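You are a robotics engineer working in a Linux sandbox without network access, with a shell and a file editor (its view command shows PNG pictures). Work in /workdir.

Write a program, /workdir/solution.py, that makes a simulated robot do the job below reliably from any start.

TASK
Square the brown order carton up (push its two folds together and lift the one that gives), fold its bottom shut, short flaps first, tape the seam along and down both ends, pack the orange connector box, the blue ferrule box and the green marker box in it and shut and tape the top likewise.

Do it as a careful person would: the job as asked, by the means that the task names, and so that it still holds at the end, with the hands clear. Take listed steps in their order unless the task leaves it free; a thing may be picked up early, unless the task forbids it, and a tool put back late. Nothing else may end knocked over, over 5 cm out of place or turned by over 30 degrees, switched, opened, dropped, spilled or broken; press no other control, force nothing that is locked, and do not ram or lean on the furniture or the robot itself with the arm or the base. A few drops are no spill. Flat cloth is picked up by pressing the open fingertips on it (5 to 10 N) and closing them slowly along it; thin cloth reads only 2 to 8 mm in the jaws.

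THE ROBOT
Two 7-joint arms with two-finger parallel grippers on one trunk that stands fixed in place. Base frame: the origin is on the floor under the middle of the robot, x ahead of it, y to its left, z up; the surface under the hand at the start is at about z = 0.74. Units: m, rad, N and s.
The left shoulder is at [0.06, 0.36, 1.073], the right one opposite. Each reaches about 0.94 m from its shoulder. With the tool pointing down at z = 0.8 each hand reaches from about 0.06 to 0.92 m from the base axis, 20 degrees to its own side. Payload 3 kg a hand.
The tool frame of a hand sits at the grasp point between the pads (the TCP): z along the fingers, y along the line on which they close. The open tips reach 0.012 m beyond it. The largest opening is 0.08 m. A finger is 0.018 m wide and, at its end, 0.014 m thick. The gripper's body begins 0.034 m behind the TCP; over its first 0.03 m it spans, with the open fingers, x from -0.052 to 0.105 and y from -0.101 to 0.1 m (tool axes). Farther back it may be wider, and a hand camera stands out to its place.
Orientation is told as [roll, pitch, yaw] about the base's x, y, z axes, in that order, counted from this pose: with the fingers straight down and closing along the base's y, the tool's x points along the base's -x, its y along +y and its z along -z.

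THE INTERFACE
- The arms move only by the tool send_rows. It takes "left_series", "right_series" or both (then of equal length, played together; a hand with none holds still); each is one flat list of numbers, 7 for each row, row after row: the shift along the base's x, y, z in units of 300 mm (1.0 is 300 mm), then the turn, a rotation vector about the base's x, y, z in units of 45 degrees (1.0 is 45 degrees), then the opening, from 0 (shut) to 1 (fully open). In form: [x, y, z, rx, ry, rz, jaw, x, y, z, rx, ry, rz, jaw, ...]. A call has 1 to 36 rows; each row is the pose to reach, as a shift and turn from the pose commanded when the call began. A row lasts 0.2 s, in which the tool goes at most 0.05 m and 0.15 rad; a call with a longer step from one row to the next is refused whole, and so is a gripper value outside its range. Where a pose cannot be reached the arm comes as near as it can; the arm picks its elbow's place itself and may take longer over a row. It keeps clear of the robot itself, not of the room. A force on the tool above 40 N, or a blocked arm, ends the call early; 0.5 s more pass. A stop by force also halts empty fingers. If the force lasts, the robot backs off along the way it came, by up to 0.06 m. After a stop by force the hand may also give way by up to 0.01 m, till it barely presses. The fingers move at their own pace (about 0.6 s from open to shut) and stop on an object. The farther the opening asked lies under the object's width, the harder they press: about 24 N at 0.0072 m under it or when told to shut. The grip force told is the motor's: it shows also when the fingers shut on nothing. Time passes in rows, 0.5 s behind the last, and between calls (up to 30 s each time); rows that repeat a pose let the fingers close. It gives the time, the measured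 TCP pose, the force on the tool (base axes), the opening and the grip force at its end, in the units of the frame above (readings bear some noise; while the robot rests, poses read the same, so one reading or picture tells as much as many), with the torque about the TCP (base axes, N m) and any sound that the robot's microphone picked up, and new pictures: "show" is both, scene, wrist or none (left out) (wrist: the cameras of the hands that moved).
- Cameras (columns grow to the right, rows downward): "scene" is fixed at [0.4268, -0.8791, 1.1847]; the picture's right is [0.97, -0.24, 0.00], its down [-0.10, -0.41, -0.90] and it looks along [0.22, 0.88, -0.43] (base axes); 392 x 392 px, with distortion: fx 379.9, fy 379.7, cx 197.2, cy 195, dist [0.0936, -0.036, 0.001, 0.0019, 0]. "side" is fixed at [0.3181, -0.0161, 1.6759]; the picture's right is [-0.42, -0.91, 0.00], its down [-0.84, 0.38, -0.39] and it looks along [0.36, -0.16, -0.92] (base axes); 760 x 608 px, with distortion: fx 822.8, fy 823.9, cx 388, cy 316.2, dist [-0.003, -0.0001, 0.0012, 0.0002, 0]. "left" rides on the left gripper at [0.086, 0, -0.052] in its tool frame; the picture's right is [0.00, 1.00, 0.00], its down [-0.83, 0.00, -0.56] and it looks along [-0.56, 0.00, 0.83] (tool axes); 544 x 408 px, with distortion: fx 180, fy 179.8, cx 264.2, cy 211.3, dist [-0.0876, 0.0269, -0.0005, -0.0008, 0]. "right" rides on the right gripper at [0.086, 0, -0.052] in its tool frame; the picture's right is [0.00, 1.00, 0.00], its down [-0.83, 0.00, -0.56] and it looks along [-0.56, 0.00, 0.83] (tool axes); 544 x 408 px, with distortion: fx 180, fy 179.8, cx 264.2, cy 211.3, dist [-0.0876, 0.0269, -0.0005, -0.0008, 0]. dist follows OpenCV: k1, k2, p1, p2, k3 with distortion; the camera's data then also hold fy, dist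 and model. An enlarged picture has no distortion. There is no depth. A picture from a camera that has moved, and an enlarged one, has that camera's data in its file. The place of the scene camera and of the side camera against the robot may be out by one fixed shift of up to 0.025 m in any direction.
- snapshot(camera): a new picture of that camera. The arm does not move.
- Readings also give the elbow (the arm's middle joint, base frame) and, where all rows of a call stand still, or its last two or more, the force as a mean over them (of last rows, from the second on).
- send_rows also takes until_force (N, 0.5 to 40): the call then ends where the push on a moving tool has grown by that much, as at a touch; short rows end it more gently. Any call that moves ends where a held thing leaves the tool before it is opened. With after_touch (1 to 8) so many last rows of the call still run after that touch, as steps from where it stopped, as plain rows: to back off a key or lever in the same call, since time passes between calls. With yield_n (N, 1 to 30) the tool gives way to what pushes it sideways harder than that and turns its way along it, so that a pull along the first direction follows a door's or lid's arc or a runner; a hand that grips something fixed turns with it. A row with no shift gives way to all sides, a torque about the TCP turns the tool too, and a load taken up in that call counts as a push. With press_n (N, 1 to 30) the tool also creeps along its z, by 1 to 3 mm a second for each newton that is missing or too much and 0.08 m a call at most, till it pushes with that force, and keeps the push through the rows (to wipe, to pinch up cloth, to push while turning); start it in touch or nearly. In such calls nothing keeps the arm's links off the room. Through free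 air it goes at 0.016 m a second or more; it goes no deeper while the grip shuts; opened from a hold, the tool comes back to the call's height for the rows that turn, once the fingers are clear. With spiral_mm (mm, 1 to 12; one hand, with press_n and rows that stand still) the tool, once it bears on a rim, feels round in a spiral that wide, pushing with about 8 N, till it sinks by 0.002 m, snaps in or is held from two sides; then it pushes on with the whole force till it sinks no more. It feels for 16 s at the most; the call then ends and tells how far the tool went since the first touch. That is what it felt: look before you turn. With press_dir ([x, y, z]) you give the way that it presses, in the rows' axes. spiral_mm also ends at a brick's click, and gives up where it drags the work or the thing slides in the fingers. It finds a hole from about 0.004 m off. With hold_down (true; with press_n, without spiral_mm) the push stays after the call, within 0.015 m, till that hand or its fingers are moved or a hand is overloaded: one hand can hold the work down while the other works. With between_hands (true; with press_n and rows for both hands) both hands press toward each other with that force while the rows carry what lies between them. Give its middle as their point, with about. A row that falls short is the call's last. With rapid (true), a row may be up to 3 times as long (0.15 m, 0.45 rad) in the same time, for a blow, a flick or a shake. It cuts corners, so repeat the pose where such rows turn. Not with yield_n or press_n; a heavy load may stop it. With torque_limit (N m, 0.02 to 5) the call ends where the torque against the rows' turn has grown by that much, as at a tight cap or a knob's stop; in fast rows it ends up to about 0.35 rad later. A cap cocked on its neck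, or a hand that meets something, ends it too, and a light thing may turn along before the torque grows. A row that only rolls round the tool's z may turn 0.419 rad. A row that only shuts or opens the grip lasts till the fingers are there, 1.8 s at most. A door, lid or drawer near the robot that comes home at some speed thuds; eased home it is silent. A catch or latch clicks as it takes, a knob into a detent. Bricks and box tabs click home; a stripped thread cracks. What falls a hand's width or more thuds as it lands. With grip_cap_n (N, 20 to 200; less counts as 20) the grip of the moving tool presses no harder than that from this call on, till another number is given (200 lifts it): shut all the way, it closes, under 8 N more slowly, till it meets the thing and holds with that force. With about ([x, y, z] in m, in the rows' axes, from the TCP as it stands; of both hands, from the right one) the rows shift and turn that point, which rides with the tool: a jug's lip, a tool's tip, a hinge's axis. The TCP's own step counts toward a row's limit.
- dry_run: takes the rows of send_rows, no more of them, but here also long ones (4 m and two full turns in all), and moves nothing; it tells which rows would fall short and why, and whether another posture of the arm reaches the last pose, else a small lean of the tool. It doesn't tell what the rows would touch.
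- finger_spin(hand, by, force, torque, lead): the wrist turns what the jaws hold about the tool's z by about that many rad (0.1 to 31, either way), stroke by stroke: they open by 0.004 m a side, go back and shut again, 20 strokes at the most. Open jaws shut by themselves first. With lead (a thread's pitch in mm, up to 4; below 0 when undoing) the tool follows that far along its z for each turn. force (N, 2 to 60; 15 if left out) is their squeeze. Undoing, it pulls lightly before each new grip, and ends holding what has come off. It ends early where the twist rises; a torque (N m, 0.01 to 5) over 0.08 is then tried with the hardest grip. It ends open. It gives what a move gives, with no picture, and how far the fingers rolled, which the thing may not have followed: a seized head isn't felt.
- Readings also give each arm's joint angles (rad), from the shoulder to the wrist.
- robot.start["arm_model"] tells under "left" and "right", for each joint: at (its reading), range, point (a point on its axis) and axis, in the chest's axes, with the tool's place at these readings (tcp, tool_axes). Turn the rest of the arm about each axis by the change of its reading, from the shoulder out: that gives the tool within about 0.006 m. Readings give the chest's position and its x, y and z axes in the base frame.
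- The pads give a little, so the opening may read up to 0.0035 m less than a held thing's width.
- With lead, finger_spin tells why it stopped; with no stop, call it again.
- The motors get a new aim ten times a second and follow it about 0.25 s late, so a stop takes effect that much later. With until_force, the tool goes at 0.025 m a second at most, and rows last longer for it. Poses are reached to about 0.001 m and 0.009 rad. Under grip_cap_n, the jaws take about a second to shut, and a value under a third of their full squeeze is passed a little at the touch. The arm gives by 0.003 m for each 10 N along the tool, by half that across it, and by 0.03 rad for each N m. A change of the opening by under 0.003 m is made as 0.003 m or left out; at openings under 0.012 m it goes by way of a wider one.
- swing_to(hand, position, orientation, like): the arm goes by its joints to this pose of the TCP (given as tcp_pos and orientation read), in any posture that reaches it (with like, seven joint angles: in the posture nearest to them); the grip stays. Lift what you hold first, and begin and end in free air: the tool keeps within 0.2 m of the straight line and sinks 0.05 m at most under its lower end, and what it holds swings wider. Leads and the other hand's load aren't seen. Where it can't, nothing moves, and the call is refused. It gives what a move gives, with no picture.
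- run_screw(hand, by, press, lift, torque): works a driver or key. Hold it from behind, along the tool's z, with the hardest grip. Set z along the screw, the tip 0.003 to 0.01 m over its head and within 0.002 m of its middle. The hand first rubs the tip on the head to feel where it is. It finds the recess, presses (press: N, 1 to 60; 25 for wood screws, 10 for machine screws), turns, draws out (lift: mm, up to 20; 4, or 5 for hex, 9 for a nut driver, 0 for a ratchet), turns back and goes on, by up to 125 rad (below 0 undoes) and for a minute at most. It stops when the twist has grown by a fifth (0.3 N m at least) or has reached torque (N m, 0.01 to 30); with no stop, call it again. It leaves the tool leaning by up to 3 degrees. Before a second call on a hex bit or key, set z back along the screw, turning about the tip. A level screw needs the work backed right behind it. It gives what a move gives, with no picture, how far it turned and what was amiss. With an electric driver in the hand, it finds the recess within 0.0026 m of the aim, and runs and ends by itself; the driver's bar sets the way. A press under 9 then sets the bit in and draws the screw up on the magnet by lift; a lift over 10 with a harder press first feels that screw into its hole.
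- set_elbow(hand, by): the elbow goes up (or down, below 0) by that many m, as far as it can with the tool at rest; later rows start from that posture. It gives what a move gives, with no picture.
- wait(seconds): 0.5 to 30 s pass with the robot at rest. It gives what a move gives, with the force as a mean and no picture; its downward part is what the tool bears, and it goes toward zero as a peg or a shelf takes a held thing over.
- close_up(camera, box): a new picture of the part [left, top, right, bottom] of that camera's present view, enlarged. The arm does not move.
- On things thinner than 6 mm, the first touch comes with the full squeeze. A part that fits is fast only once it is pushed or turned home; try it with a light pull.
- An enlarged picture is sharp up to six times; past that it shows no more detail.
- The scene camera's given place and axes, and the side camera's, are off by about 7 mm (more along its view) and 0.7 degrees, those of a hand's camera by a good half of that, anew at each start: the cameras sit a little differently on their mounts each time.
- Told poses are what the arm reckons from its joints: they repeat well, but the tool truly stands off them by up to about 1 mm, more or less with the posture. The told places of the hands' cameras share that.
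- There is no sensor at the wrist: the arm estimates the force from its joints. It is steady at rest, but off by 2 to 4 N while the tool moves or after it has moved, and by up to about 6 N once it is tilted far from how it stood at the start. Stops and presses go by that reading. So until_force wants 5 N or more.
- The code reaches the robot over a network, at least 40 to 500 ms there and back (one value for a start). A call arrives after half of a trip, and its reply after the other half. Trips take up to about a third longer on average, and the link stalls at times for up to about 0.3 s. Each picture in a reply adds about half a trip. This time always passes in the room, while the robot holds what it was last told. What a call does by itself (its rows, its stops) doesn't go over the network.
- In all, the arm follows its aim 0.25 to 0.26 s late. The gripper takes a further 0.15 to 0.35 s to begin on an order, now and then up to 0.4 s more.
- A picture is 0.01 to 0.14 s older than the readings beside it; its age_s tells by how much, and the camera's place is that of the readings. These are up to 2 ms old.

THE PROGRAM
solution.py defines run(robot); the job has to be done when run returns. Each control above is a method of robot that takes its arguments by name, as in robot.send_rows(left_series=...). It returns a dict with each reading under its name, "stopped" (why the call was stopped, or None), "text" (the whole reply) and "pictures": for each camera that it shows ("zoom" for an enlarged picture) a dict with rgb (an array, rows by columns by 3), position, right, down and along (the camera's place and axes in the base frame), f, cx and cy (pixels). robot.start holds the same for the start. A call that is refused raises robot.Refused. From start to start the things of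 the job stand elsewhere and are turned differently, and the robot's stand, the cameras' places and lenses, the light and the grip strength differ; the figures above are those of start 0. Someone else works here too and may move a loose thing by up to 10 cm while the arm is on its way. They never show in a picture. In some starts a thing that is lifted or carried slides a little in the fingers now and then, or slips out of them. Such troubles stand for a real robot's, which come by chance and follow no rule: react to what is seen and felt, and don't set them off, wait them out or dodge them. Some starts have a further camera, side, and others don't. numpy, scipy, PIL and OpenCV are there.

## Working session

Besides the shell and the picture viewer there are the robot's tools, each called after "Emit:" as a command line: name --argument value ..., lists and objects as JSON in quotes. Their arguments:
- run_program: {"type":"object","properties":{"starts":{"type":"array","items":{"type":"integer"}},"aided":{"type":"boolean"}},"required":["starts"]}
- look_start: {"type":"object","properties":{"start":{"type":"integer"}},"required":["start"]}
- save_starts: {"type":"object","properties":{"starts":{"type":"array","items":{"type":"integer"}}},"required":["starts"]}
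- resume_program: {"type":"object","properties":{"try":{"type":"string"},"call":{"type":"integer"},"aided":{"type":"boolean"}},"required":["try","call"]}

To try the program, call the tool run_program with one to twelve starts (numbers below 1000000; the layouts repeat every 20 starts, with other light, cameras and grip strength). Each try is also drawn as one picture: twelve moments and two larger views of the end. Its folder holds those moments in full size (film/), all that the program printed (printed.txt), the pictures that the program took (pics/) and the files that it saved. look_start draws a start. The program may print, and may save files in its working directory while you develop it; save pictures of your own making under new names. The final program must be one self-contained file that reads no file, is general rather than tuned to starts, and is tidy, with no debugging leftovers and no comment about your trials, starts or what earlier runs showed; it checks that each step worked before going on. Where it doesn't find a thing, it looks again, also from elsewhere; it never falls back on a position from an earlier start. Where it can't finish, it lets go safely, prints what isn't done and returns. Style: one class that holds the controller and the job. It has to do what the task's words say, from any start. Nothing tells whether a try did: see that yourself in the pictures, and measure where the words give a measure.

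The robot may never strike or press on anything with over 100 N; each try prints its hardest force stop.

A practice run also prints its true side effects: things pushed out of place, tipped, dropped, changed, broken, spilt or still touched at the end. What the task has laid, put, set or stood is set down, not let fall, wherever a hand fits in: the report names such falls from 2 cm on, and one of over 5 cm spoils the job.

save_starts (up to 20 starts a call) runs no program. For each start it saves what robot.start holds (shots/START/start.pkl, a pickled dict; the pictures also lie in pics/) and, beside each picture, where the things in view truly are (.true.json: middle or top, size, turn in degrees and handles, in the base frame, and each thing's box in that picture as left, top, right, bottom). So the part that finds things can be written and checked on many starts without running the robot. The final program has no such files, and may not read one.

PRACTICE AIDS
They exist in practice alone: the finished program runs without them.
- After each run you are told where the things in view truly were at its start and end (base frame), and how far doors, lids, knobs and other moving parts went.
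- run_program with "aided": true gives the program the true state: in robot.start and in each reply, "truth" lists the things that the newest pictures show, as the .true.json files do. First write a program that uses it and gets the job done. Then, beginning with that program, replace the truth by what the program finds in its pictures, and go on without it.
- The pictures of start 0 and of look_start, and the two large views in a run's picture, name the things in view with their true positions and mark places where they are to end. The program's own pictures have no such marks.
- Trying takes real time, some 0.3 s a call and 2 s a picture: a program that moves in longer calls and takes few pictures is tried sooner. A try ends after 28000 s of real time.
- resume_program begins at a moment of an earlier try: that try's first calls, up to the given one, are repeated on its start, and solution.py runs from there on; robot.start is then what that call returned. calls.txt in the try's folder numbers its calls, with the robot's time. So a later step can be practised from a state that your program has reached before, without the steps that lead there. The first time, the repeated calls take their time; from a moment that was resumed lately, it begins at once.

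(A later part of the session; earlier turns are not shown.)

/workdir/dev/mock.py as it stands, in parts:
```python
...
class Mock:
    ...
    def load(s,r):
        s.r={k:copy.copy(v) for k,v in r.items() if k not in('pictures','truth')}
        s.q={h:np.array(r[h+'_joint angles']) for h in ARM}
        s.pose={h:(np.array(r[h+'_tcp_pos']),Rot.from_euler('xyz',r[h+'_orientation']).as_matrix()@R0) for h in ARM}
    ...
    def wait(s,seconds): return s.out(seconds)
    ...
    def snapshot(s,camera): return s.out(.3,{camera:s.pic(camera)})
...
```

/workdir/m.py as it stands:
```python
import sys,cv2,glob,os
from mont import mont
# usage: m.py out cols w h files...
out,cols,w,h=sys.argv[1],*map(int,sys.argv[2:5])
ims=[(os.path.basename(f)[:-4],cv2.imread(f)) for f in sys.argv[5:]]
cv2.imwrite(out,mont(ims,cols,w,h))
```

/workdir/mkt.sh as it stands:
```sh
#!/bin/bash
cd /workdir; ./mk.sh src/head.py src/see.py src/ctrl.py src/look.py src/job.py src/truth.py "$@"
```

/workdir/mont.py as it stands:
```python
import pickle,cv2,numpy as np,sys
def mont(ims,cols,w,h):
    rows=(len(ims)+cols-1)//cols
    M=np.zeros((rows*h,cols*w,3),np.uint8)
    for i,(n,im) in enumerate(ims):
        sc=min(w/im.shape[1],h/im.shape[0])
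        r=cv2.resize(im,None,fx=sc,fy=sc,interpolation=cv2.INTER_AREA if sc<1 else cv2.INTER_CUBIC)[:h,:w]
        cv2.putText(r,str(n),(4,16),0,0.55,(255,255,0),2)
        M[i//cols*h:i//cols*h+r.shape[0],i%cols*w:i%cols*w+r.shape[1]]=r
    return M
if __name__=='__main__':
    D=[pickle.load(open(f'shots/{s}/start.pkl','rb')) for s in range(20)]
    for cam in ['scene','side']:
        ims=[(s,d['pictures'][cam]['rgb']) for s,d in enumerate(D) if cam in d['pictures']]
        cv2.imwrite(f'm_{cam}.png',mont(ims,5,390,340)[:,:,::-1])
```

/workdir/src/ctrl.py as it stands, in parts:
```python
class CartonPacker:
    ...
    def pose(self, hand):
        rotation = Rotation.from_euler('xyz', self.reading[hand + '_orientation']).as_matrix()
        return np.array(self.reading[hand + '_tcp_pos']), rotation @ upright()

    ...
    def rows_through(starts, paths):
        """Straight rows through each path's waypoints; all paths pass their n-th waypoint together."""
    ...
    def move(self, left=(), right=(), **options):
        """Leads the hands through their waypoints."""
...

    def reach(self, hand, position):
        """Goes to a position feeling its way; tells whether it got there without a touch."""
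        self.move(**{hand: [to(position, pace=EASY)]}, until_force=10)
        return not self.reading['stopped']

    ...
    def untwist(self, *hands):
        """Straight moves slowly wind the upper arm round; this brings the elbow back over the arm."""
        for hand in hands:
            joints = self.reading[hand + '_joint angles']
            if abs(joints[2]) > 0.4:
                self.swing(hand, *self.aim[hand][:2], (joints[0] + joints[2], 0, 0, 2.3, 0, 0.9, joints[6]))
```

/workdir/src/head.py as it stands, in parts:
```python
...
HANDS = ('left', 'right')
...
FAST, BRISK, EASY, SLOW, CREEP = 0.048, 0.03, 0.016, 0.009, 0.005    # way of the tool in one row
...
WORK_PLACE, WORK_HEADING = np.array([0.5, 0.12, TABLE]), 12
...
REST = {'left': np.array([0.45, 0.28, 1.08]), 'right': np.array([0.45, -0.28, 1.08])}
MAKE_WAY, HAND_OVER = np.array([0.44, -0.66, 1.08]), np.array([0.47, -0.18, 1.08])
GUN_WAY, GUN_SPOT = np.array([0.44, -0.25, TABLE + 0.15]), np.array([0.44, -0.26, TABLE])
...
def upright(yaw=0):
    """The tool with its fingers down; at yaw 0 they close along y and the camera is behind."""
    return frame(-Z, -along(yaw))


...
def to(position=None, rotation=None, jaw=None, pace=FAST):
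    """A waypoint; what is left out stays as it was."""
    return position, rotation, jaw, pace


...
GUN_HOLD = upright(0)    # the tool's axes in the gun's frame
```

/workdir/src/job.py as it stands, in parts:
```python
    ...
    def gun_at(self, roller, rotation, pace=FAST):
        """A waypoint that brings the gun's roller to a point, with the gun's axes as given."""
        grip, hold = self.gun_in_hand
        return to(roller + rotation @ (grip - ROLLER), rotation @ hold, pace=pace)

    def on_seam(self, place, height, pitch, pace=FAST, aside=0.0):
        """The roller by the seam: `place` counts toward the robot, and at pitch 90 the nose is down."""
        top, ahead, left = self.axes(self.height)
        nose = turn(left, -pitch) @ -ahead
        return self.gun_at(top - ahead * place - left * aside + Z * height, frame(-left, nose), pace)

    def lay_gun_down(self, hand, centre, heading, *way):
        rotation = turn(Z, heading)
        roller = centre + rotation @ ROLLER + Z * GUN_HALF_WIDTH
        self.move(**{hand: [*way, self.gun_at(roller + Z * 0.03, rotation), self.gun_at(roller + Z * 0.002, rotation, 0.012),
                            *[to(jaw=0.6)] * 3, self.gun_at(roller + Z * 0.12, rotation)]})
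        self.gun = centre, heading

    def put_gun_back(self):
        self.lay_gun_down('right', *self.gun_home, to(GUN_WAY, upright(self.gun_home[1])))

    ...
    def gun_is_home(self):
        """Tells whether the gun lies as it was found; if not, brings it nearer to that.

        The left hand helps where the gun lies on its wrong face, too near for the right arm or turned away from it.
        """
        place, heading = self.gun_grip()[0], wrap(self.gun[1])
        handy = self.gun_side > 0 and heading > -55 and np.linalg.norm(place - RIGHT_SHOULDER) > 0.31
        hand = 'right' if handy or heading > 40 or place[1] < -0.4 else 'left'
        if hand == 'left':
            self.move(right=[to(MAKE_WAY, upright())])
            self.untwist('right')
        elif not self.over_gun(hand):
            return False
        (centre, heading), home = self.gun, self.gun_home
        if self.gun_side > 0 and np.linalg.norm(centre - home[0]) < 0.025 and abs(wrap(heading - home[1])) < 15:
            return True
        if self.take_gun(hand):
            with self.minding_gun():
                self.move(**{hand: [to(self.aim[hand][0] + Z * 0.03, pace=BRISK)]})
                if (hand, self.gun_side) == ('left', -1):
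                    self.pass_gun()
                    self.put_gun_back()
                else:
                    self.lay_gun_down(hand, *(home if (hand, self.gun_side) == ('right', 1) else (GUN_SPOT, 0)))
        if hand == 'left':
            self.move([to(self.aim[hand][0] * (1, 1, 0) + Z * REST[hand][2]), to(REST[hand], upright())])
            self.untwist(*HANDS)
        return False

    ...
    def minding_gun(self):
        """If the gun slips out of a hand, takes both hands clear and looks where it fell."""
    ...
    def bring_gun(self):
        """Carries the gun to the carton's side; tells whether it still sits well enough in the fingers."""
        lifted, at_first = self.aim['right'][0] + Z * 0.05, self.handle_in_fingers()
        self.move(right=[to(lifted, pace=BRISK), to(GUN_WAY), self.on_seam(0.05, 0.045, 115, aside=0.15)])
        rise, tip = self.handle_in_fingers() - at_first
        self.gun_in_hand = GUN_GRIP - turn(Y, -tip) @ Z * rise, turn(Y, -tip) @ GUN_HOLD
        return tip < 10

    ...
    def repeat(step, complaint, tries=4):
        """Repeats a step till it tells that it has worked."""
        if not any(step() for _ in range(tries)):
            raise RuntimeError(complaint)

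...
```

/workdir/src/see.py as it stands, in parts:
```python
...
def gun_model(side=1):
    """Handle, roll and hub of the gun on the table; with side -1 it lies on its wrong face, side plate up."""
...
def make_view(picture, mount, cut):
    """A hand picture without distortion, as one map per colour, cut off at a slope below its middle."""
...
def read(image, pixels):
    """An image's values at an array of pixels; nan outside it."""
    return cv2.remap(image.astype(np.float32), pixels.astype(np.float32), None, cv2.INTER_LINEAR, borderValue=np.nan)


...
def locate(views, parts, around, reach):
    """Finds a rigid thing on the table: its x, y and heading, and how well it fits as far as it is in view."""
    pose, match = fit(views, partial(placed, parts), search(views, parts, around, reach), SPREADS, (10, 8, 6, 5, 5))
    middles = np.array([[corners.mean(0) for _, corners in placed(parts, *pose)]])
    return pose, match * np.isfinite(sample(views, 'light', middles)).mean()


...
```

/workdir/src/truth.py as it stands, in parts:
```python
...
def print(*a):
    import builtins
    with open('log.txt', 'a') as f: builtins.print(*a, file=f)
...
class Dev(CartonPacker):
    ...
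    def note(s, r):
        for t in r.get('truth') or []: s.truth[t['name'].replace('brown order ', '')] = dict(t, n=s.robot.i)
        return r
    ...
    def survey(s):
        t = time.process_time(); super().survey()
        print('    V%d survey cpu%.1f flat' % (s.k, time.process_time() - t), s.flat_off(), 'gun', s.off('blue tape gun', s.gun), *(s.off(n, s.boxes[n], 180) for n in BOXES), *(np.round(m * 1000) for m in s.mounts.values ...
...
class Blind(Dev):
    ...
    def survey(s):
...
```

```bash
cd /workdir && python - <<'E'
s=open('src/job.py').read()
s=s.replace("""            self.move(right=[to(MAKE_WAY, upright())])
            self.untwist('right')
        elif""","""            self.move([to(HAND_OVER)], [to(MAKE_WAY, upright())])
            self.untwist(*HANDS)
        elif""")
s=s.replace("""        self.move(**{hand: [*way, self.gun_at(roller + Z * 0.03, rotation), self.gun_at(roller + Z * 0.002, rotation, 0.012),
                            *[to(jaw=0.6)] * 3, self.gun_at(roller + Z * 0.12, rotation)]})
""","""        self.move(**{hand: [*way, self.gun_at(roller + Z * 0.03, rotation)]})
        self.reach(hand, self.gun_at(roller + Z * 0.002, rotation)[0], 15)
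        self.move(**{hand: [*[to(jaw=0.6)] * 3, self.gun_at(roller + Z * 0.12, rotation)]})
""")
open('src/job.py','w').write(s)
s=open('src/ctrl.py').read()
s=s.replace("def reach(self, hand, position):","def reach(self, hand, position, force=10):").replace("until_force=10)","until_force=force)")
open('src/ctrl.py','w').write(s)
E
./mkt.sh && for d in '.48,-.3,20,1' '.5,-.2,-100,0'; do echo $d; DROP=$d python dev/mock.py 5 | grep -i "carton\|pass_gun\|mock"; done
cat > dev/t21.py <<'E'
import sys,glob,pickle,warnings; warnings.simplefilter('ignore')
import numpy as np
exec(open('/workdir/src/head.py').read()+open('/workdir/src/see.py').read())
from multiprocessing import Pool
def one(f):
    kind,pics,st,truth,rd=pickle.load(open(f,'rb'))
    if not ('seek' in kind) or st['gun'] is None: return None
    h=st['hands'][0]
    if h=='left' and np.array(pics[0]['position'])[1]>-.05: return None
    v=[make_view(p,st['mounts'][h],.22) for p in pics]
    r=[locate(v,gun_model(s),st['gun'][0],.2)[1] for s in (1,-1)]
    return f.split('/')[-3][:12]+' '+f.split('/')[-1][:3],np.round(r,2),truth.get('blue tape gun',{}).get('tilt'),round(pics[0]['position'][2],2)
fs=sorted(f for g in sys.argv[1:] for f in glob.glob('/workdir/runs/%s/views/*seek*.pkl'%g))
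R=[r for r in Pool(8).map(one,fs) if r]
R.sort(key=lambda r:max(r[1]))
print(len(R))
for r in R[:45]: print(*r)
print(np.percentile([max(r[1]) for r in R],[25,50,75]))
E
nproc; timeout 550 python dev/t21.py '053_*' '050_*'
```

```text
.48,-.3,20,1
mock 5: calls 340, t 832 swings 36 
pass_gun left carton 0.045 L5 #162 row 5 l7 [0.47 0.11 1.08] [0.3 0.2 0.4 2.2 2.1 1. 0.6]
pass_gun spheres -0.015 L5 #329 row 0 tip roll
pass_gun arms 0.009 L5 #327 row 21 fing fing
minding_gun left carton 0.023 L5 #253 row 0 tip [0.63 0.22 0.98] [-0.1 0.9 0.6 1.1 -0. 1.9 -2.5]
.5,-.2,-100,0
mock 5: calls 371, t 847 swings 39 
take_gun left carton 0.019 L5 #97 row 2 wr+ [ 0.5 -0.04 0.99] [ 0.7 0.8 0.1 1.7 -0.2 0.7 -0.8]
grip_handle left carton 0.019 L5 #164 row 0 wr+ [ 0.5 -0.04 0.97] [ 0.7 0.8 0.1 1.7 -0.2 0.7 -0.8]
lay_gun_down left carton 0.029 L5 #100 row 0 wr+ [ 0.49 -0.05 1. ] [ 0.8 0.8 0.1 1.7 -0.1 0.7 -0.6]
minding_gun left carton 0.023 L5 #268 row 0 tip [0.63 0.22 0.98] [-0.1 0.9 0.6 1.1 -0. 1.9 -2.5]
2
238
053_start111 026 [0.04 0.05] 90 0.99
053_start111 031 [0.05 0.05] 90 0.99
053_start111 051 [0.05 0.05] 90 0.99
053_start111 056 [0.05 0.05] 90 0.99
053_start111 061 [0.04 0.05] 90 0.99
053_start111 071 [0.05 0.05] 90 0.99
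053_start111 091 [0.05 0.05] 90 0.99
053_start111 096 [0.05 0.05] 90 0.99
053_start111 046 [0.05 0.06] 90 0.99
053_start111 076 [0.06 0.05] 90 0.99
053_start111 101 [0.06 0.05] 90 0.99
053_start111 111 [0.06 0.05] 90 0.99
053_start111 066 [0.05 0.07] 90 0.99
053_start111 041 [0.05 0.08] 90 0.99
053_start111 081 [0.05 0.12] 90 0.99
053_start111 016 [0.06 0.13] 90 0.99
053_start111 036 [0.07 0.13] 90 0.99
053_start111 106 [0.06 0.13] 90 0.99
053_start111 021 [0.1  0.14] 90 0.99
053_start111 086 [0.06 0.15] 90 0.99
053_start105 020 [0.18 0.1 ] 176 0.98
053_start111 039 [0.25 0.24] 90 1.13
053_start111 059 [0.21 0.25] 90 1.13
053_start111 064 [0.25 0.25] 90 1.13
053_start111 109 [0.25 0.25] 90 1.13
053_start111 019 [0.2  0.26] 90 1.13
053_start111 029 [0.19 0.26] 90 1.13
053_start111 034 [0.22 0.26] 90 1.13
053_start111 044 [0.26 0.26] 90 1.13
053_start111 049 [0.19 0.26] 90 1.13
053_start111 054 [0.26 0.25] 90 1.13
053_start111 069 [0.24 0.26] 90 1.13
053_start111 074 [0.23 0.26] 90 1.13
053_start111 079 [0.25 0.26] 90 1.13
053_start111 084 [0.24 0.26] 90 1.13
053_start111 094 [0.24 0.26] 90 1.13
053_start111 099 [0.2  0.26] 90 1.13
053_start111 104 [0.21 0.26] 90 1.13
053_start111 114 [0.23 0.26] 90 1.13
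053_start111 024 [0.24 0.27] 90 1.13
053_start111 089 [0.22 0.27] 90 1.13
053_start111 043 [0.4  0.28] 90 1.13
053_start111 058 [0.4 0. ] 90 1.13
053_start111 068 [0.4  0.22] 90 1.13
053_start111 073 [0.4  0.22] 90 1.13
[0.43   0.87   0.9175]
```

```bash
cd /workdir && sed -i 's/^for r in R\[:45\]: print(\*r)/print("edge max",sorted(max(r[1]) for r in R if r[2]==90)[-22:]); [print(*r) for r in [r for r in R if r[2]!=90][:14]]/' dev/t21.py && timeout 550 python dev/t21.py '053_*' '050_*'
```

```text
238
edge max [np.float64(0.5), np.float64(0.53), np.float64(0.53), np.float64(0.53), np.float64(0.54), np.float64(0.54), np.float64(0.54), np.float64(0.54), np.float64(0.54), np.float64(0.55), np.float64(0.55), np.float64(0.55), np.float64(0.56), np.float64(0.56), np.float64(0.56), np.float64(0.56), np.float64(0.56), np.float64(0.56), np.float64(0.56), np.float64(0.56), np.float64(0.57), np.float64(0.58)]
053_start105 020 [0.18 0.1 ] 176 0.98
050_start106 044 [0.68 0.12] None 0.99
050_start106 041 [0.71 0.12] None 0.99
050_start106 017 [0.72 0.12] None 0.99
050_start106 024 [0.72 0.12] None 0.99
050_start106 027 [0.77 0.12] None 0.99
050_start106 051 [0.77 0.15] None 0.99
053_start101 016 [0.17 0.78] 174 0.98
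050_start106 020 [0.81 0.13] None 0.99
050_start106 048 [0.81 0.12] None 0.99
050_start100 015 [0.84 0.24] None 0.99
050_start102 030 [0.84 0.13] None 0.99
050_start102 015 [0.86 0.12] None 0.99
050_start102 027 [0.86 0.12] None 0.99
[0.43   0.87   0.9175]
```

```bash
cd /workdir && ./mkt.sh && python dev/mock.py 17 13 | grep -v "elbow" | head -40
```

```text
mock 17: calls 268, t 664 swings 20 
mock 13: calls 269, t 661 swings 21 
pick_box left margin 0.003 L17 #21 row 8 [ 0.8 -0.3 -0.4 3. -0.3 0.4 -0. ] [0.33 0.22 0.87]
carry_box left margin 0.015 L17 #27 row 1 [ 1. -0. -0.6 3. -0.1 0.1 -0.1] [0.33 0.22 0.82]
lay_flat_carton right margin 0.023 L17 #32 row 2 [-0.2 -0.1 0.2 3. 0.1 0.3 -1.5] [ 0.37 -0.35 0.84]
square_up left table 0.004 L17 #38 row 23 cam
fold_bottom arms 0.018 L13 #61 row 34 fore wrist
fold_bottom spheres 0.023 L17 #60 row 34 fore l7
tape_along spheres 0.016 L13 #252 row 16 wr- body
shift right leaf -0.008 L17 #233 row 21 17 cam
shift spheres 0.015 L13 #228 row 24 l7 wr+
turn_over right leaf 0.025 L17 #144 row 6 17 body
spread_top arms 0.019 L17 #149 row 10 fore wrist
fold_top spheres 0.026 L13 #188 row 23 l7 wr+
tape_down left leaf 0.004 L17 #215 row 1 13 l7
lay_gun_down right carton 0.045 L13 #217 row 0 roll [ 0.46 -0.08 0.99] [ 1.7 -1. -1.4 2.7 0.8 0.7 0.4]
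shift left margin 0.081 L17 #227 row 0 [ 0.2 -0.8 0.1 3. 0. 0.8 0.2] [0.37 0.28 1.01]
```

Emit:
run_program --starts '[100,111]' --aided true

```text
start 100: the program ran to its end; ended at 1128 s after 473 calls; force stops 0; side effects: none; picture: runs/054_start100/film.png
truly, at the start (base frame, m): brown order carton middle [0.609, -0.174, 0.742], turned -64.0 degrees; orange connector box middle [0.516, 0.024, 0.76], turned -54.0 degrees; brown order carton inside top [0.569, -0.194, 0.823], turned -64.0 degrees; blue ferrule box middle [0.559, 0.158, 0.758], turned -9.0 degrees; green marker box middle [0.681, 0.165, 0.756], turned 85.0 degrees; brown order carton back bottom flap middle [0.598, -0.358, 0.751], turned to 0.0 degrees (shut 90.0, open 0.0); brown order carton back wall middle [0.68, -0.318, 0.751], turned to 178.0 degrees (shut 90.0, open 0.0); brown order carton front bottom flap middle [0.527, -0.215, 0.742], turned to 0.0 degrees (shut 90.0, open 0.0); brown order carton left bottom flap middle [0.517, -0.186, 0.748], turned to 0.0 degrees (shut 90.0, open 0.0); brown order carton left wall middle [0.595, -0.147, 0.748], turned to 2.0 degrees (shut 90.0, open 0.0); brown order carton back top flap middle [0.762, -0.277, 0.751], turned to 0.0 degrees (shut 90.0, open 0.0); brown order carton front top flap middle [0.691, -0.134, 0.742], turned to 0.0 degrees (shut 90.0, open 0.0); brown order carton left top flap middle [0.674, -0.109, 0.748], turned to 0.0 degrees (shut 90.0, open 0.0); blue tape gun middle [0.522, -0.615, 0.769], turned 23.0 degrees; carton leaflet middle [0.91, -0.111, 0.873], turned -72.0 degrees
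truly, at the end (base frame, m): brown order carton middle [0.482, 0.204, 0.792], turned 12.0 degrees; orange connector box middle [0.5, 0.121, 0.763], turned 101.0 degrees; brown order carton inside top [0.498, 0.124, 0.748], turned 12.0 degrees; blue ferrule box middle [0.568, 0.136, 0.765], turned 101.0 degrees; green marker box middle [0.425, 0.108, 0.763], turned -82.0 degrees; brown order carton front top flap middle [0.49, 0.164, 0.843], turned to 90.1 degrees (shut 90.0, open 0.0); brown order carton left top flap middle [0.431, 0.111, 0.839], turned to 89.8 degrees (shut 90.0, open 0.0); brown order carton back top flap middle [0.513, 0.085, 0.843], turned to 90.1 degrees (shut 90.0, open 0.0); brown order carton left wall middle [0.392, 0.101, 0.792], turned to 87.7 degrees (shut 90.0, open 0.0); brown order carton back wall middle [0.521, 0.045, 0.792], turned to 92.3 degrees (shut 90.0, open 0.0); brown order carton left bottom flap middle [0.431, 0.111, 0.745], turned to 89.7 degrees (shut 90.0, open 0.0); brown order carton front bottom flap middle [0.49, 0.164, 0.742], turned to 90.0 degrees (shut 90.0, open 0.0); brown order carton back bottom flap middle [0.513, 0.085, 0.742], turned to 90.0 degrees (shut 90.0, open 0.0)
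truly, parts that move: brown order carton back bottom flap turns from 90 (shut) to 0 (open) degrees: 0 at the start, -0.4 to 90.3 on the way, 90 at the end; brown order carton back wall turns from 90 (shut) to 0 (open) degrees: 178 at the start, 90.3 to 178 on the way, 92.3 at the end; brown order carton front bottom flap turns from 90 (shut) to 0 (open) degrees: 0 at the start, -0.2 to 90.3 on the way, 90 at the end; brown order carton left bottom flap turns from 90 (shut) to 0 (open) degrees: 0 at the start, 0 to 167.1 on the way, 89.7 at the end; brown order carton left wall turns from 90 (shut) to 0 (open) degrees: 2 at the start, 2 to 89.7 on the way, 87.7 at the end; brown order carton back top flap turns from 90 (shut) to 0 (open) degrees: 0 at the start, -44.2 to 90.3 on the way, 90.1 at the end; brown order carton front top flap turns from 90 (shut) to 0 (open) degrees: 0 at the start, -43.9 to 90.3 on the way, 90.1 at the end; brown order carton left top flap turns from 90 (shut) to 0 (open) degrees: 0 at the start, -45.6 to 103.8 on the way, 89.8 at the end

start 111: the program ran to its end; ended at 238 s after 122 calls; force stops 0; side effects: none; picture: runs/054_start111/film.png
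truly, at the start (base frame, m): brown order carton middle [0.415, -0.168, 0.742], turned -93.0 degrees; orange connector box middle [0.448, 0.033, 0.76], turned 50.0 degrees; brown order carton inside top [0.371, -0.165, 0.823], turned -93.0 degrees; blue ferrule box middle [0.587, 0.016, 0.758], turned -14.0 degrees; green marker box middle [0.337, 0.065, 0.756], turned -82.0 degrees; brown order carton back top flap middle [0.498, -0.332, 0.751], turned to 0.0 degrees (shut 90.0, open 0.0); brown order carton back wall middle [0.407, -0.327, 0.751], turned to 178.0 degrees (shut 90.0, open 0.0); brown order carton back bottom flap middle [0.316, -0.322, 0.751], turned to 0.0 degrees (shut 90.0, open 0.0); brown order carton front top flap middle [0.507, -0.172, 0.742], turned to 0.0 degrees (shut 90.0, open 0.0); brown order carton left top flap middle [0.504, -0.142, 0.748], turned to 0.0 degrees (shut 90.0, open 0.0); blue tape gun middle [0.612, -0.598, 0.769], turned 36.0 degrees; brown order carton left wall middle [0.417, -0.138, 0.748], turned to 2.0 degrees (shut 90.0, open 0.0); brown order carton front bottom flap middle [0.324, -0.163, 0.742], turned to 0.0 degrees (shut 90.0, open 0.0); brown order carton left bottom flap middle [0.33, -0.133, 0.748], turned to 0.0 degrees (shut 90.0, open 0.0)
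truly, at the end (base frame, m): brown order carton middle [0.475, 0.21, 0.871], turned -167.0 degrees; orange connector box middle [0.723, 0.329, 0.76], turned 90.0 degrees; blue ferrule box middle [0.801, 0.325, 0.758], turned -90.0 degrees; green marker box middle [0.64, 0.326, 0.756], turned -90.0 degrees; brown order carton front bottom flap middle [0.482, 0.178, 0.946], turned to 53.3 degrees (shut 90.0, open 0.0); brown order carton right bottom flap middle [0.421, 0.111, 0.918], turned to 89.6 degrees (shut 90.0, open 0.0); brown order carton left bottom flap middle [0.559, 0.147, 0.918], turned to 89.6 degrees (shut 90.0, open 0.0); brown order carton back bottom flap middle [0.498, 0.081, 0.946], turned to 53.3 degrees (shut 90.0, open 0.0); brown order carton right wall middle [0.381, 0.103, 0.871], turned to 87.6 degrees (shut 90.0, open 0.0); brown order carton left wall middle [0.599, 0.155, 0.871], turned to 87.6 degrees (shut 90.0, open 0.0); brown order carton back wall middle [0.506, 0.049, 0.871], turned to 92.4 degrees (shut 90.0, open 0.0); brown order carton front top flap middle [0.475, 0.208, 0.78], turned to 2.1 degrees (shut 90.0, open 0.0); brown order carton right top flap middle [0.381, 0.104, 0.784], turned to 0.0 degrees (shut 90.0, open 0.0); brown order carton left top flap middle [0.599, 0.155, 0.784], turned to 0.0 degrees (shut 90.0, open 0.0); brown order carton back top flap middle [0.506, 0.049, 0.78], turned to 0.0 degrees (shut 90.0, open 0.0); blue tape gun middle [0.561, -0.018, 0.827], turned 176.0 degrees
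truly, parts that move: brown order carton back top flap turns from 90 (shut) to 0 (open) degrees: 0 at the start, -0.4 to 1 on the way, 0 at the end; brown order carton back wall turns from 90 (shut) to 0 (open) degrees: 178 at the start, 90.6 to 178 on the way, 92.4 at the end; brown order carton back bottom flap turns from 90 (shut) to 0 (open) degrees: 0 at the start, -0.1 to 90.3 on the way, 53.3 at the end; brown order carton front top flap turns from 90 (shut) to 0 (open) degrees: 0 at the start, 0 to 2.1 on the way, 2.1 at the end; brown order carton left top flap turns from 90 (shut) to 0 (open) degrees: 0 at the start, 0 to 0 on the way, 0 at the end; brown order carton left wall turns from 90 (shut) to 0 (open) degrees: 2 at the start, 2 to 89.4 on the way, 87.6 at the end; brown order carton front bottom flap turns from 90 (shut) to 0 (open) degrees: 0 at the start, -0.2 to 90.3 on the way, 53.3 at the end; brown order carton left bottom flap turns from 90 (shut) to 0 (open) degrees: 0 at the start, 0 to 165.9 on the way, 89.6 at the end
```

```bash
cd /workdir; grep -n "handle\|taped\|stopped\|Stopped\|gun side" runs/054_start100/log.txt | grep -v grip_handle | cut -c1-150 | head -90; echo; tail -50 runs/054_start111/log.txt | cut -c1-200
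```

```text
58:    V15 gun side 1 [ 0.523 -0.618] 23 err [ 1.1 -2.7] 0.1 z0.769 tilt0 age0
62:    V16 handle 10.1 mm 1.0 deg
64:    V17 handle 7.8 mm 7.4 deg
77:    V18 gun side 1 [ 0.525 -0.619] 22 err [ 0.4 -1.5] -0.6 z0.769 tilt0 age0
83:    V19 taped True
97:    V22 gun side 1 [ 0.525 -0.619] 22 err [ 0.3 -1.6] -0.6 z0.769 tilt0 age0
101:    V23 handle 10.6 mm 0.9 deg
103:    V24 handle 10.0 mm 16.0 deg
108:    V25 gun side 1 [ 0.524 -0.619] 23 err [-0.  -1.4] 0.3 z0.769 tilt0 age0
114:    V26 taped False
118:    V27 gun side 1 [ 0.525 -0.619] 23 err [ 0.8 -1.3] 0.2 z0.769 tilt0 age0
122:    V28 handle 9.5 mm 0.7 deg
124:    V29 handle 9.9 mm 15.5 deg
129:    V30 gun side 1 [ 0.525 -0.618] 23 err [ 0. -1.] -0.2 z0.769 tilt0 age0
134:    V31 taped False
138:    V32 gun side 1 [ 0.525 -0.619] 23 err [-0.1 -1.8] -0.3 z0.769 tilt0 age0
142:    V33 handle 8.5 mm 2.0 deg
144:    V34 handle 8.5 mm 13.3 deg
149:    V35 gun side 1 [ 0.526 -0.619] 23 err [ 0.8 -1.4] -0.7 z0.769 tilt0 age0
154:    V36 taped False
158:    V37 gun side 1 [ 0.526 -0.62 ] 23 err [ 1.2 -1.6] -0.7 z0.769 tilt0 age0
162:    V38 handle 10.1 mm 1.0 deg
164:    V39 handle 9.3 mm 13.2 deg
169:    V40 gun side 1 [ 0.524 -0.619] 23 err [ 0.4 -1.6] -0.7 z0.769 tilt0 age0
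174:    V41 taped False
178:    V42 gun side 1 [ 0.524 -0.619] 23 err [ 0.4 -1.9] -0.7 z0.769 tilt0 age0
182:    V43 handle 8.4 mm 1.8 deg
184:    V44 handle 8.0 mm 8.9 deg
197:    V45 gun side 1 [ 0.526 -0.617] 23 err [ 0.7 -2. ] -0.0 z0.769 tilt0 age0
203:    V46 taped True
263:    V59 gun side 1 [ 0.526 -0.618] 23 err [ 0.7 -2.9] -0.1 z0.769 tilt0 age0
267:    V60 handle 8.0 mm 2.0 deg
269:    V61 handle 8.3 mm 12.5 deg
274:    V62 gun side 1 [ 0.525 -0.618] 23 err [ 0.7 -1.4] -0.3 z0.769 tilt0 age0
280:    V63 taped False
288:    V65 gun side 1 [ 0.525 -0.619] 23 err [ 1.1 -1.8] -0.3 z0.769 tilt0 age0
292:    V66 handle 10.0 mm 0.9 deg
294:    V67 handle 10.9 mm 15.4 deg
299:    V68 gun side 1 [ 0.524 -0.619] 23 err [-0. -2.] -0.2 z0.769 tilt0 age0
305:    V69 taped False
313:    V71 gun side 1 [ 0.524 -0.62 ] 23 err [ 0.1 -2.5] -0.3 z0.769 tilt0 age0
317:    V72 handle 8.6 mm 1.7 deg
319:    V73 handle 11.2 mm 15.3 deg
324:    V74 gun side 1 [ 0.526 -0.616] 23 err [ 0.1 -1.3] -0.2 z0.769 tilt0 age0
330:    V75 taped False
338:    V77 gun side 1 [ 0.526 -0.617] 23 err [ 0.5 -1.7] -0.2 z0.769 tilt0 age0
342:    V78 handle 9.5 mm 1.0 deg
344:    V79 handle 9.7 mm 14.7 deg
349:    V80 gun side 1 [ 0.523 -0.619] 23 err [ 0.3 -1.9] 0.1 z0.769 tilt0 age0
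355:    V81 taped False
363:    V83 gun side 1 [ 0.523 -0.618] 23 err [ 0.4 -1.5] 0.1 z0.769 tilt0 age0
367:    V84 handle 8.1 mm 1.4 deg
369:    V85 handle 8.3 mm 8.3 deg
382:    V86 gun side 1 [ 0.527 -0.618] 23 err [ 0.8 -2.2] -0.1 z0.769 tilt0 age0
388:    V87 taped True
402:    V90 gun side 1 [ 0.527 -0.618] 23 err [ 1.  -2.2] -0.2 z0.769 tilt0 age0
406:    V91 handle 8.9 mm 1.1 deg
408:    V92 handle 7.6 mm 8.3 deg
421:    V93 gun side 1 [ 0.526 -0.618] 23 err [ 0.5 -1.3] -0.2 z0.769 tilt0 age0
427:    V94 taped True
428:The carton is packed and taped.

#64 t139 overlook<find_carton |l p[0.438 0.29  1.155] |r p[ 0.439 -0.05   1.156] 
    V14 carton [0.488 0.119] 11.9 d[-1. -1.] -0.0 err[-0.5 -0.7] 0.1 age0 [-3. 90. 44. 90. 44.] cpu0.1
       flaps [90. 44. 90. 44.] kbf=43 ktf=1 kw=92 fbf=43 ftf=1 lbf=91 ltf=0 lw=88 rbf=92 rtf=0 rw=88
#68 t143 tape_near_half<tape |r p[ 0.45  -0.28   1.079] 
#70 t150 hold_flaps<tape_near_half |l p[0.585 0.139 0.939] e[ 1.1 -0.1  5.1] F[-2. -1. 14.] 
#71 t152 over_gun<take_gun |r p[ 0.587 -0.637  0.936] 
    V15 gun side 1 [ 0.612 -0.599] 36 err [ 0.4 -0.6] 0.1 z0.769 tilt0 age0
#73 t154 take_gun<tape_near_half |r p[ 0.589 -0.637  0.822] 
#74 t157 take_gun<tape_near_half |r p[ 0.589 -0.637  0.766] 
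#75 t159 grip_handle<take_gun |r p[ 0.588 -0.637  0.766] w22.0 g24 M[-0.3  0.3 -0.1] 
    V16 handle 13.3 mm 0.9 deg
#77 t161 bring_gun<tape_near_half |r p[ 0.509 -0.43   0.856] e[  85.3 -383.9 -293.7] w0.0 g19 M[-0.1  0.  -0.2] stopped in row 7 (right hand): the held thing left the tool; the commanded pose is now t
#78 t167 minding_gun<__exit__ |l p[0.457 0.275 1.083] e[ 0.8 -0.8  5. ] |r p[ 0.453 -0.29   1.074] 
#79 t167 minding_gun<__exit__ |l p[0.451 0.28  1.085] e[1.  0.2 4.9] |r p[ 0.451 -0.28   1.08 ] 
    V17 gun side 1 [ 0.547 -0.482] 46 err [-1.1 -0.2] -0.0 z0.769 tilt0 age0
#82 t173 over_gun<gun_is_home |r p[ 0.53  -0.524  0.937] 
    V18 gun side 1 [ 0.548 -0.482] 46 err [0.4 0.1] -0.1 z0.769 tilt0 age0
#84 t175 over_gun<take_gun |r p[ 0.532 -0.523  0.937] 
    V19 gun side 1 [ 0.548 -0.482] 46 err [0.2 0.2] -0.1 z0.769 tilt0 age0
#86 t177 take_gun<gun_is_home |r p[ 0.532 -0.524  0.821] 
#87 t180 take_gun<gun_is_home |r p[ 0.532 -0.524  0.767] 
#88 t182 grip_handle<take_gun |r p[ 0.531 -0.524  0.767] w22.0 g24 M[0.  0.1 0. ] 
#89 t182 gun_is_home<tape_near_half |r p[ 0.531 -0.524  0.797] w22.0 g24 M[-0.3 -0.  -0.1] 
#90 t184 lay_gun_down<gun_is_home |r p[ 0.589 -0.637  0.797] w22.0 g24 M[-0.2  0.2 -0.1] 
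#91 t186 lay_gun_down<gun_is_home |r p[ 0.589 -0.637  0.77 ] e[1.  0.5 1.4] w22.0 g24 M[-0.  -0.3 -0.1] 
#92 t189 lay_gun_down<gun_is_home |r p[ 0.589 -0.637  0.886] 
#93 t190 over_gun<gun_is_home |r p[ 0.589 -0.637  0.937] 
    V20 gun side 1 [ 0.613 -0.599] 36 err [ 0.9 -0.5] 0.2 z0.769 tilt0 age0
#95 t193 tape_near_half<tape |r p[ 0.45 -0.28  1.08] 
#96 t196 overlook<find_carton |l p[0.358 0.289 1.095] |r p[ 0.359 -0.051  1.095] 
    V21 carton [0.49  0.125] 12.5 d[2. 6.] 0.5 err[ 0.9 -0.5] -0.1 age0 [-2. 90. 90. 90. 90.] cpu0.1
       flaps [90. 90. 90. 90.] kbf=53 ktf=-0 kw=92 fbf=53 ftf=2 lbf=90 ltf=0 lw=88 rbf=91 rtf=0 rw=88
    V21 taped False
#100 t198 tape_near_half<tape |r p[ 0.449 -0.279  1.081] 
#102 t205 hold_flaps<tape_near_half |l p[0.587 0.146 0.939] e[ 1.3 -0.6  5.1] F[ 1.  0. 13.] 
#103 t208 over_gun<take_gun |r p[ 0.588 -0.638  0.937] 
    V22 gun side 1 [ 0.613 -0.6  ] 36 err [ 1.  -0.8] 0.2 z0.769 tilt0 age0
#105 t210 take_gun<tape_near_half |r p[ 0.588 -0.637  0.822] e[-0.6  1.6 -0.1] 
#106 t213 take_gun<tape_near_half |r p[ 0.588 -0.637  0.767] e[-1.   1.5  0. ] 
#107 t214 grip_handle<take_gun |r p[ 0.588 -0.637  0.767] e[-0.8  1.5  0.3] w22.0 g24 M[-0.1  0.4 -0.1] 
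    V23 handle 12.5 mm 1.1 deg
#109 t220 bring_gun<tape_near_half |r p[ 0.428 -0.065  1.118] e[  0.6 -24.9 -31.5] w0.0 g19 M[-0.4 -0.2 -0. ] heard: thud stopped in row 25 (right hand): the held thing left the tool; the commanded po
#110 t226 minding_gun<__exit__ |l p[0.458 0.276 1.082] e[ 1.1 -0.4  4.7] |r p[ 0.449 -0.272  1.087] 
#111 t227 minding_gun<__exit__ |l p[0.452 0.279 1.085] e[ 1.6 -0.8  5. ] |r p[ 0.45 -0.28  1.08] 
#114 t232 seek<find_gun |r p[ 0.368 -0.15   1.08 ] 
#116 t233 seek<find_gun |r p[ 0.368 -0.15   1.08 ] 
#118 t234 seek<find_gun |r p[ 0.369 -0.186  1.08 ] 
#120 t236 seek<find_gun |r p[ 0.3   -0.151  1.079] 
#122 t238 let_go<<module> |l p[0.45 0.28 1.12] |r p[ 0.3  -0.15  1.12] 
Stopped: lost sight of what the right hand was to take. Not done: tape the bottom, turn the carton over, pack the boxes, fold the top, tape the top.
```

```bash
cd /workdir && grep -H "left the tool" runs/*/log.txt | sed 's/runs.//; s/.log.txt:/ /; s/the held thing.*//; s/stopped in//' | cut -c1-175; for r in runs/050_*; do echo $r $(grep -m1 "grip_handle" $r/log.txt | grep -o "g[0-9]* M") $(grep -o "handle [-0-9.]* mm [-0-9.]* deg" $r/log.txt | awk '{printf "%s ", $4}'); done; ls runs/054_start111/pics | tail -8; python m.py v.png 3 440 340 runs/054_start111/film/11* $(ls runs/054_start111/pics/*.png | tail -5)
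```

```text
022_start4   stop:  row 4 (left hand): 
030_start12   stop:  row 10 (right hand): 
032_start12   stop:  row 7 (right hand): 
033_start12   stop:  row 1 (right hand): 
034_start32   stop:  row 5 (left hand): 
037_start32   stop:  row 36 (right hand): 
039_start12 #10 t14 park_box<clear_work_place |l p[0.757 0.146 0.812] e[ -43.3 -178.7  -40.1] w0.0 g28 M[ 0.1 -0.1 -0.1]  row 5 (left hand): 
039_start17 #18 t37 park_box<clear_work_place |l p[0.339 0.228 0.816] e[-300.8  -97.3  -40.5] w0.0 g34 M[ 0.  -0.2 -0. ]  row 3 (left hand): 
042_start12 #26 t36 park_box<clear_work_place |l p[0.604 0.12  0.816] e[-116.4 -205.5  -40.3]  row 5 (left hand): 
042_start12 #191 t419 pack<<module> |l p[0.636 0.322 0.949] e[173.1 206.4 155.2]  row 6 (left hand): 
042_start17 #20 t29 park_box<clear_work_place |l p[0.482 0.161 0.82 ] e[-238.5 -163.7  -40.3] w0.0 g22 M[ 0.  -0.1  0.1]  row 4 (left hand): 
045_start13 #117 t255 tape_along<tape_near_half |r p[ 0.407 -0.287  0.932] e[ -36.2 -397.1 -214.5] w0.0 g28 M[ 0.2 -0.1 -0.3]  row 8 (right hand): 
045_start17 #20 t31 carry_box<park_box |l p[0.481 0.163 0.819] e[-238.6 -162.   -40.7]  row 4 (left hand): 
045_start17 #85 t181 tape_along<tape_near_half |r p[ 0.405 -0.337  0.942] e[ -26.2 -447.  -204.9] w0.0 g32 M[0.1 0.  0. ]  row 8 (right hand): 
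045_start17 #155 t337 tape_along<tape_near_half |r p[ 0.402 -0.395  0.902] e[ -41.9 -502.5 -244.7] w0.0 g32 M[-0.   0.1 -0.1]  row 6 (right hand): 
045_start17 #243 t542 carry_box<pack_box |l p[0.724 0.327 0.943] e[257.7 205.2 -50.6]  row 5 (left hand): 
045_start17 #292 t675 lay_gun_down<tape_near_half |r p[ 0.377 -0.324  0.943] e[-38.5 185.8  52.3] w0.0 g22 M[0.4 0.2 0.1]  row 7 (right hand): 
049_start0 #20 t32 carry_box<park_box |l p[0.661 0.263 0.816] e[-59.4 -62.3 -39.9] w0.0 g18 M[0. 0. 0.]  row 9 (left hand): 
049_start1 #13 t22 carry_box<park_box |l p[0.793 0.307 0.812] e[ -6.6 -17.6 -39.8] w0.0 g31 M[ 0.  0. -0.]  row 9 (left hand): 
049_start16 #27 t47 carry_box<park_box |l p[0.421 0.16  0.82 ] e[-218.8 -164.8  -40.4] w0.0 g16 M[-0.2  0.   0.1]  row 6 (left hand): 
049_start16 #85 t188 <module><_run_code |r p[ 0.4   -0.549  0.835] e[ -39.2 -656.3 -312. ] w0.0 g22 M[ 0.1 -0.1  0.1]  row 5 (right hand): 
050_start103 #214 t496 tape_along<tape_near_half |r p[ 0.434 -0.294  0.873] e[  -5.9 -398.1 -195.8] w0.0 g34 M[-0.  0.  0.]  row 6 (right hand): 
050_start107 #27 t54 carry_box<park_box |l p[0.641 0.325 0.792] e[  0.6   0.3 -68. ] F[-0.  1.  7.] w0.0 g23 M[ 0.  -0.3 -0. ]  row 14 (left hand): 
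050_start107 #85 t205 tape_along<tape_near_half |r p[ 0.54  -0.437  0.843] e[ 110.  -548.5 -303.4] w0.0 g26 M[0.1 0.1 0.1]  row 5 (right hand): 
050_start110 #265 t629 tape_along<tape_near_half |r p[ 0.39  -0.536  0.834] e[ -54.2 -640.3 -235.4] w0.0 g33 M[ 0.   0.  -0.1]  row 5 (right hand): 
050_start110 #298 t707 lay_gun_down<put_gun_back |r p[ 0.402 -0.473  0.836] e[ 25.6 146.3 -52. ] w0.0 g33 M[-0.2  0.1  0. ]  row 18 (right hand): 
050_start110 #330 t760 tape_along<tape_near_half |r p[ 0.424 -0.339  0.873] e[ -23.5 -452.4 -196.4] w0.0 g32 M[-0.   0.2 -0.1]  row 9 (right hand): 
051_start110 #265 t629 tape_along<tape_near_half |r p[ 0.39  -0.536  0.834] e[ -54.2 -640.3 -235.4] w0.0 g33 M[ 0.   0.  -0.1]  row 5 (right hand): 
052_start110 #265 t629 tape_along<tape_near_half |r p[ 0.39  -0.536  0.834] e[ -54.2 -640.3 -235.4] w0.0 g33 M[ 0.   0.  -0.1]  row 5 (right hand): 
053_start111 #72 t152 lay_gun_down<flip |l p[ 0.452 -0.224  0.971] e[ 37.5 132.7  80.1] w0.0 g17 M[ 0.1 -0.1  0. ]  row 8 (left hand): 
054_start111 #77 t161 bring_gun<tape_near_half |r p[ 0.509 -0.43   0.856] e[  85.3 -383.9 -293.7] w0.0 g19 M[-0.1  0.  -0.2]  row 7 (right hand): 
054_start111 #109 t220 bring_gun<tape_near_half |r p[ 0.428 -0.065  1.118] e[  0.6 -24.9 -31.5] w0.0 g19 M[-0.4 -0.2 -0. ] heard: thud  row 25 (right hand): 
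runs/050_start100 g24 M -0.3 2.8
runs/050_start101 g41 M -0.6 -0.4 -0.5 -0.5 -0.5 -0.9 -1.0 -1.2
runs/050_start102 g34 M 0.2 -0.8 0.1 -1.6 0.2 -1.6 -0.0 -0.7 -0.0 -0.2
runs/050_start103 g43 M -0.3 0.4 -0.4 -0.3 -0.7 -0.3 -0.1 -0.7 -0.6
runs/050_start104 g42 M -0.8 0.3 -0.6 0.5 -0.2 0.4 -0.7 0.2
runs/050_start105 g22 M -0.6 0.2 -0.2 0.4 -0.4 6.4 -0.6 0.4
runs/050_start106 g27 M -0.2 -2.9 0.1 -1.7 -0.4 -1.4 -0.3 0.0
runs/050_start107 g38 M 0.0 -0.3 3.9 0.1 0.5 -0.2 0.1 -0.4 -0.1
runs/050_start108 g25 M -0.2 0.6 -0.1 0.8 0.3 0.9 -0.2 0.9
runs/050_start109 g43 M -0.1 -0.4 -0.3 -0.4 -0.3 -0.2 -0.3 -0.3
runs/050_start110 g42 M 0.2 0.3 0.1 0.4 0.1 -0.2 0.3 -0.0 -0.2 -0.3 -0.1 0.0
runs/050_start111 g24 M -0.3 4.1 -0.1 3.6 -0.5 5.5 -0.3 3.2 -0.1 -6.7 -0.1 1.2 -0.4 7.0
141_right.json
141_right.png
144_right.json
144_right.png
146_right.json
146_right.png
148_right.json
148_right.png
```

View /workdir/v.png

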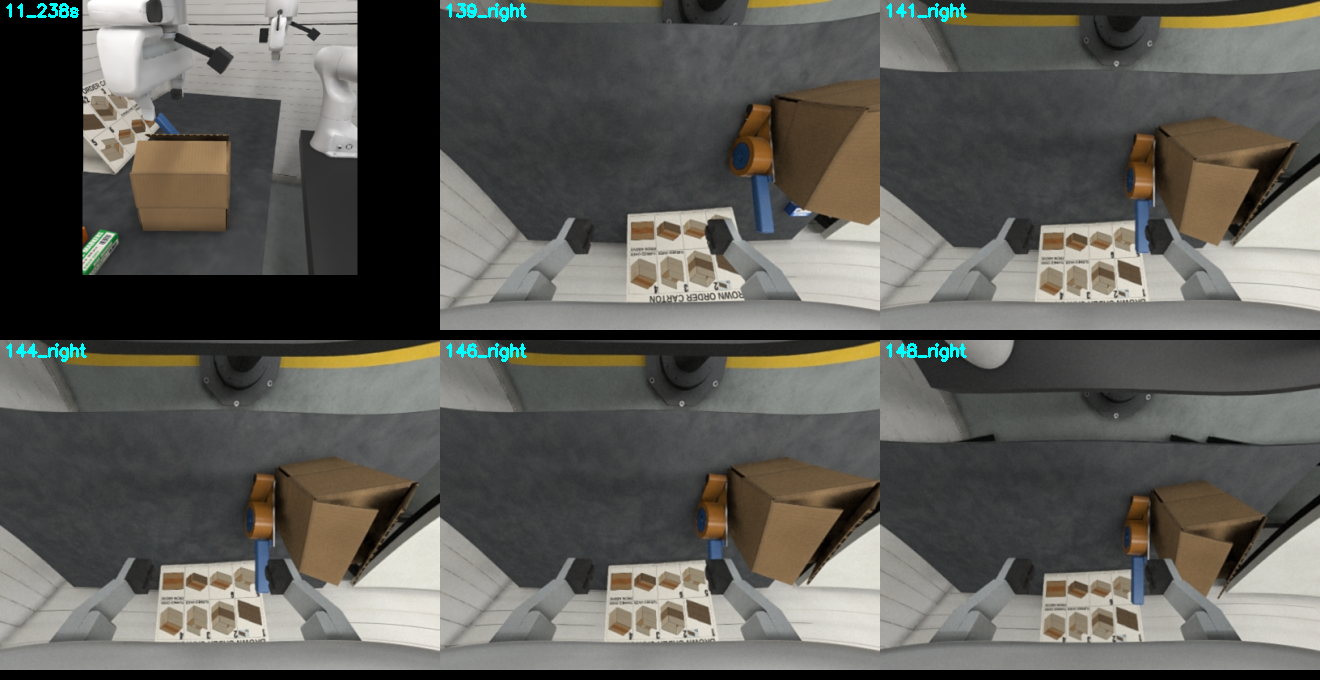

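```bash
cd /workdir && cat > dev/z4.py <<'E'

class _Pivot(Dev):
    def seat(s, tag):
        r = s.note(s.robot.snapshot(camera='right')); t = s.truth['blue tape gun']; p, R = s.pose('right')
        c = (np.array(t['centre']) - p) @ R @ GUN_HOLD.T; h = (np.array(t['handles'][0]) - p) @ R @ GUN_HOLD.T
        d = c - h; tip = np.degrees(np.arctan2(-d[2], d[0]))
        print('SEAT %-10s tip %.1f  centre %s handle %s age%d F%s M%s g%.0f' % (tag, tip, np.round(c * 1000), np.round(h * 1000), s.robot.i - t['n'], np.round(s.reading['right_contact_force'], 1), np.round(s.reading['right_moment'], 2), s.reading['right_grasp_force']))
    def trial(s, f):
        s.move(right=[to(REST['right'], upright())]); s.untwist('right')
        s.repeat(partial(s.take_gun, 'right'), 'take')
        with s.minding_gun():
            s.seat('gripped'); f(); s.put_gun_back()
        s.repeat(s.gun_is_home, 'home', 10)
    def creep(s):
        s.move(right=[to(s.aim['right'][0] + Z * .05, pace=SLOW)]); s.seat('slow lift')
        for _ in range(3): s.reading = s.robot.wait(seconds=2); s.seat('wait')
    def steps(s):
        s.move(right=[to(s.aim['right'][0] + Z * .05, pace=BRISK)]); s.seat('lift')
        s.move(right=[to(GUN_WAY)]); s.seat('way')
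        rows = s.rows_through(s.aim, {'right': [s.on_seam(0.05, 0.045, 115, aside=0.15)]})['right']; n = len(rows)
        for i in range(3): s.move(right=[to(*r) for r in rows[n * i // 3:n * (i + 1) // 3]]); s.seat('turn%d' % i)
    def plain(s):
        s.bring_gun(); s.seat('plain')
    def direct(s):
        s.move(right=[to(s.aim['right'][0] + Z * .03, pace=BRISK), s.on_seam(0.05, 0.045, 115, aside=0.15)]); s.seat('direct')
    def gentle(s):
        s.move(right=[to(s.aim['right'][0] + Z * .05, pace=SLOW), to(GUN_WAY, pace=.025), s.on_seam(0.05, 0.045, 115, aside=0.15)]); s.seat('gentle')
    def run(s):
        s.survey(); s.move([to(REST['left'], upright())], [to(REST['right'], upright())])
        s.centre, s.heading, s.height = WORK_PLACE, 12, .1855
        for f in (s.creep, s.steps, s.plain, s.direct, s.gentle, s.plain, s.direct): s.trial(f)
def run(robot):
    d = _Pivot(robot)
    try: d.run()
    except d.failures as e: print('FAILED', e)
E
./mkt.sh dev/z4.py
```

```text
(no output)
```

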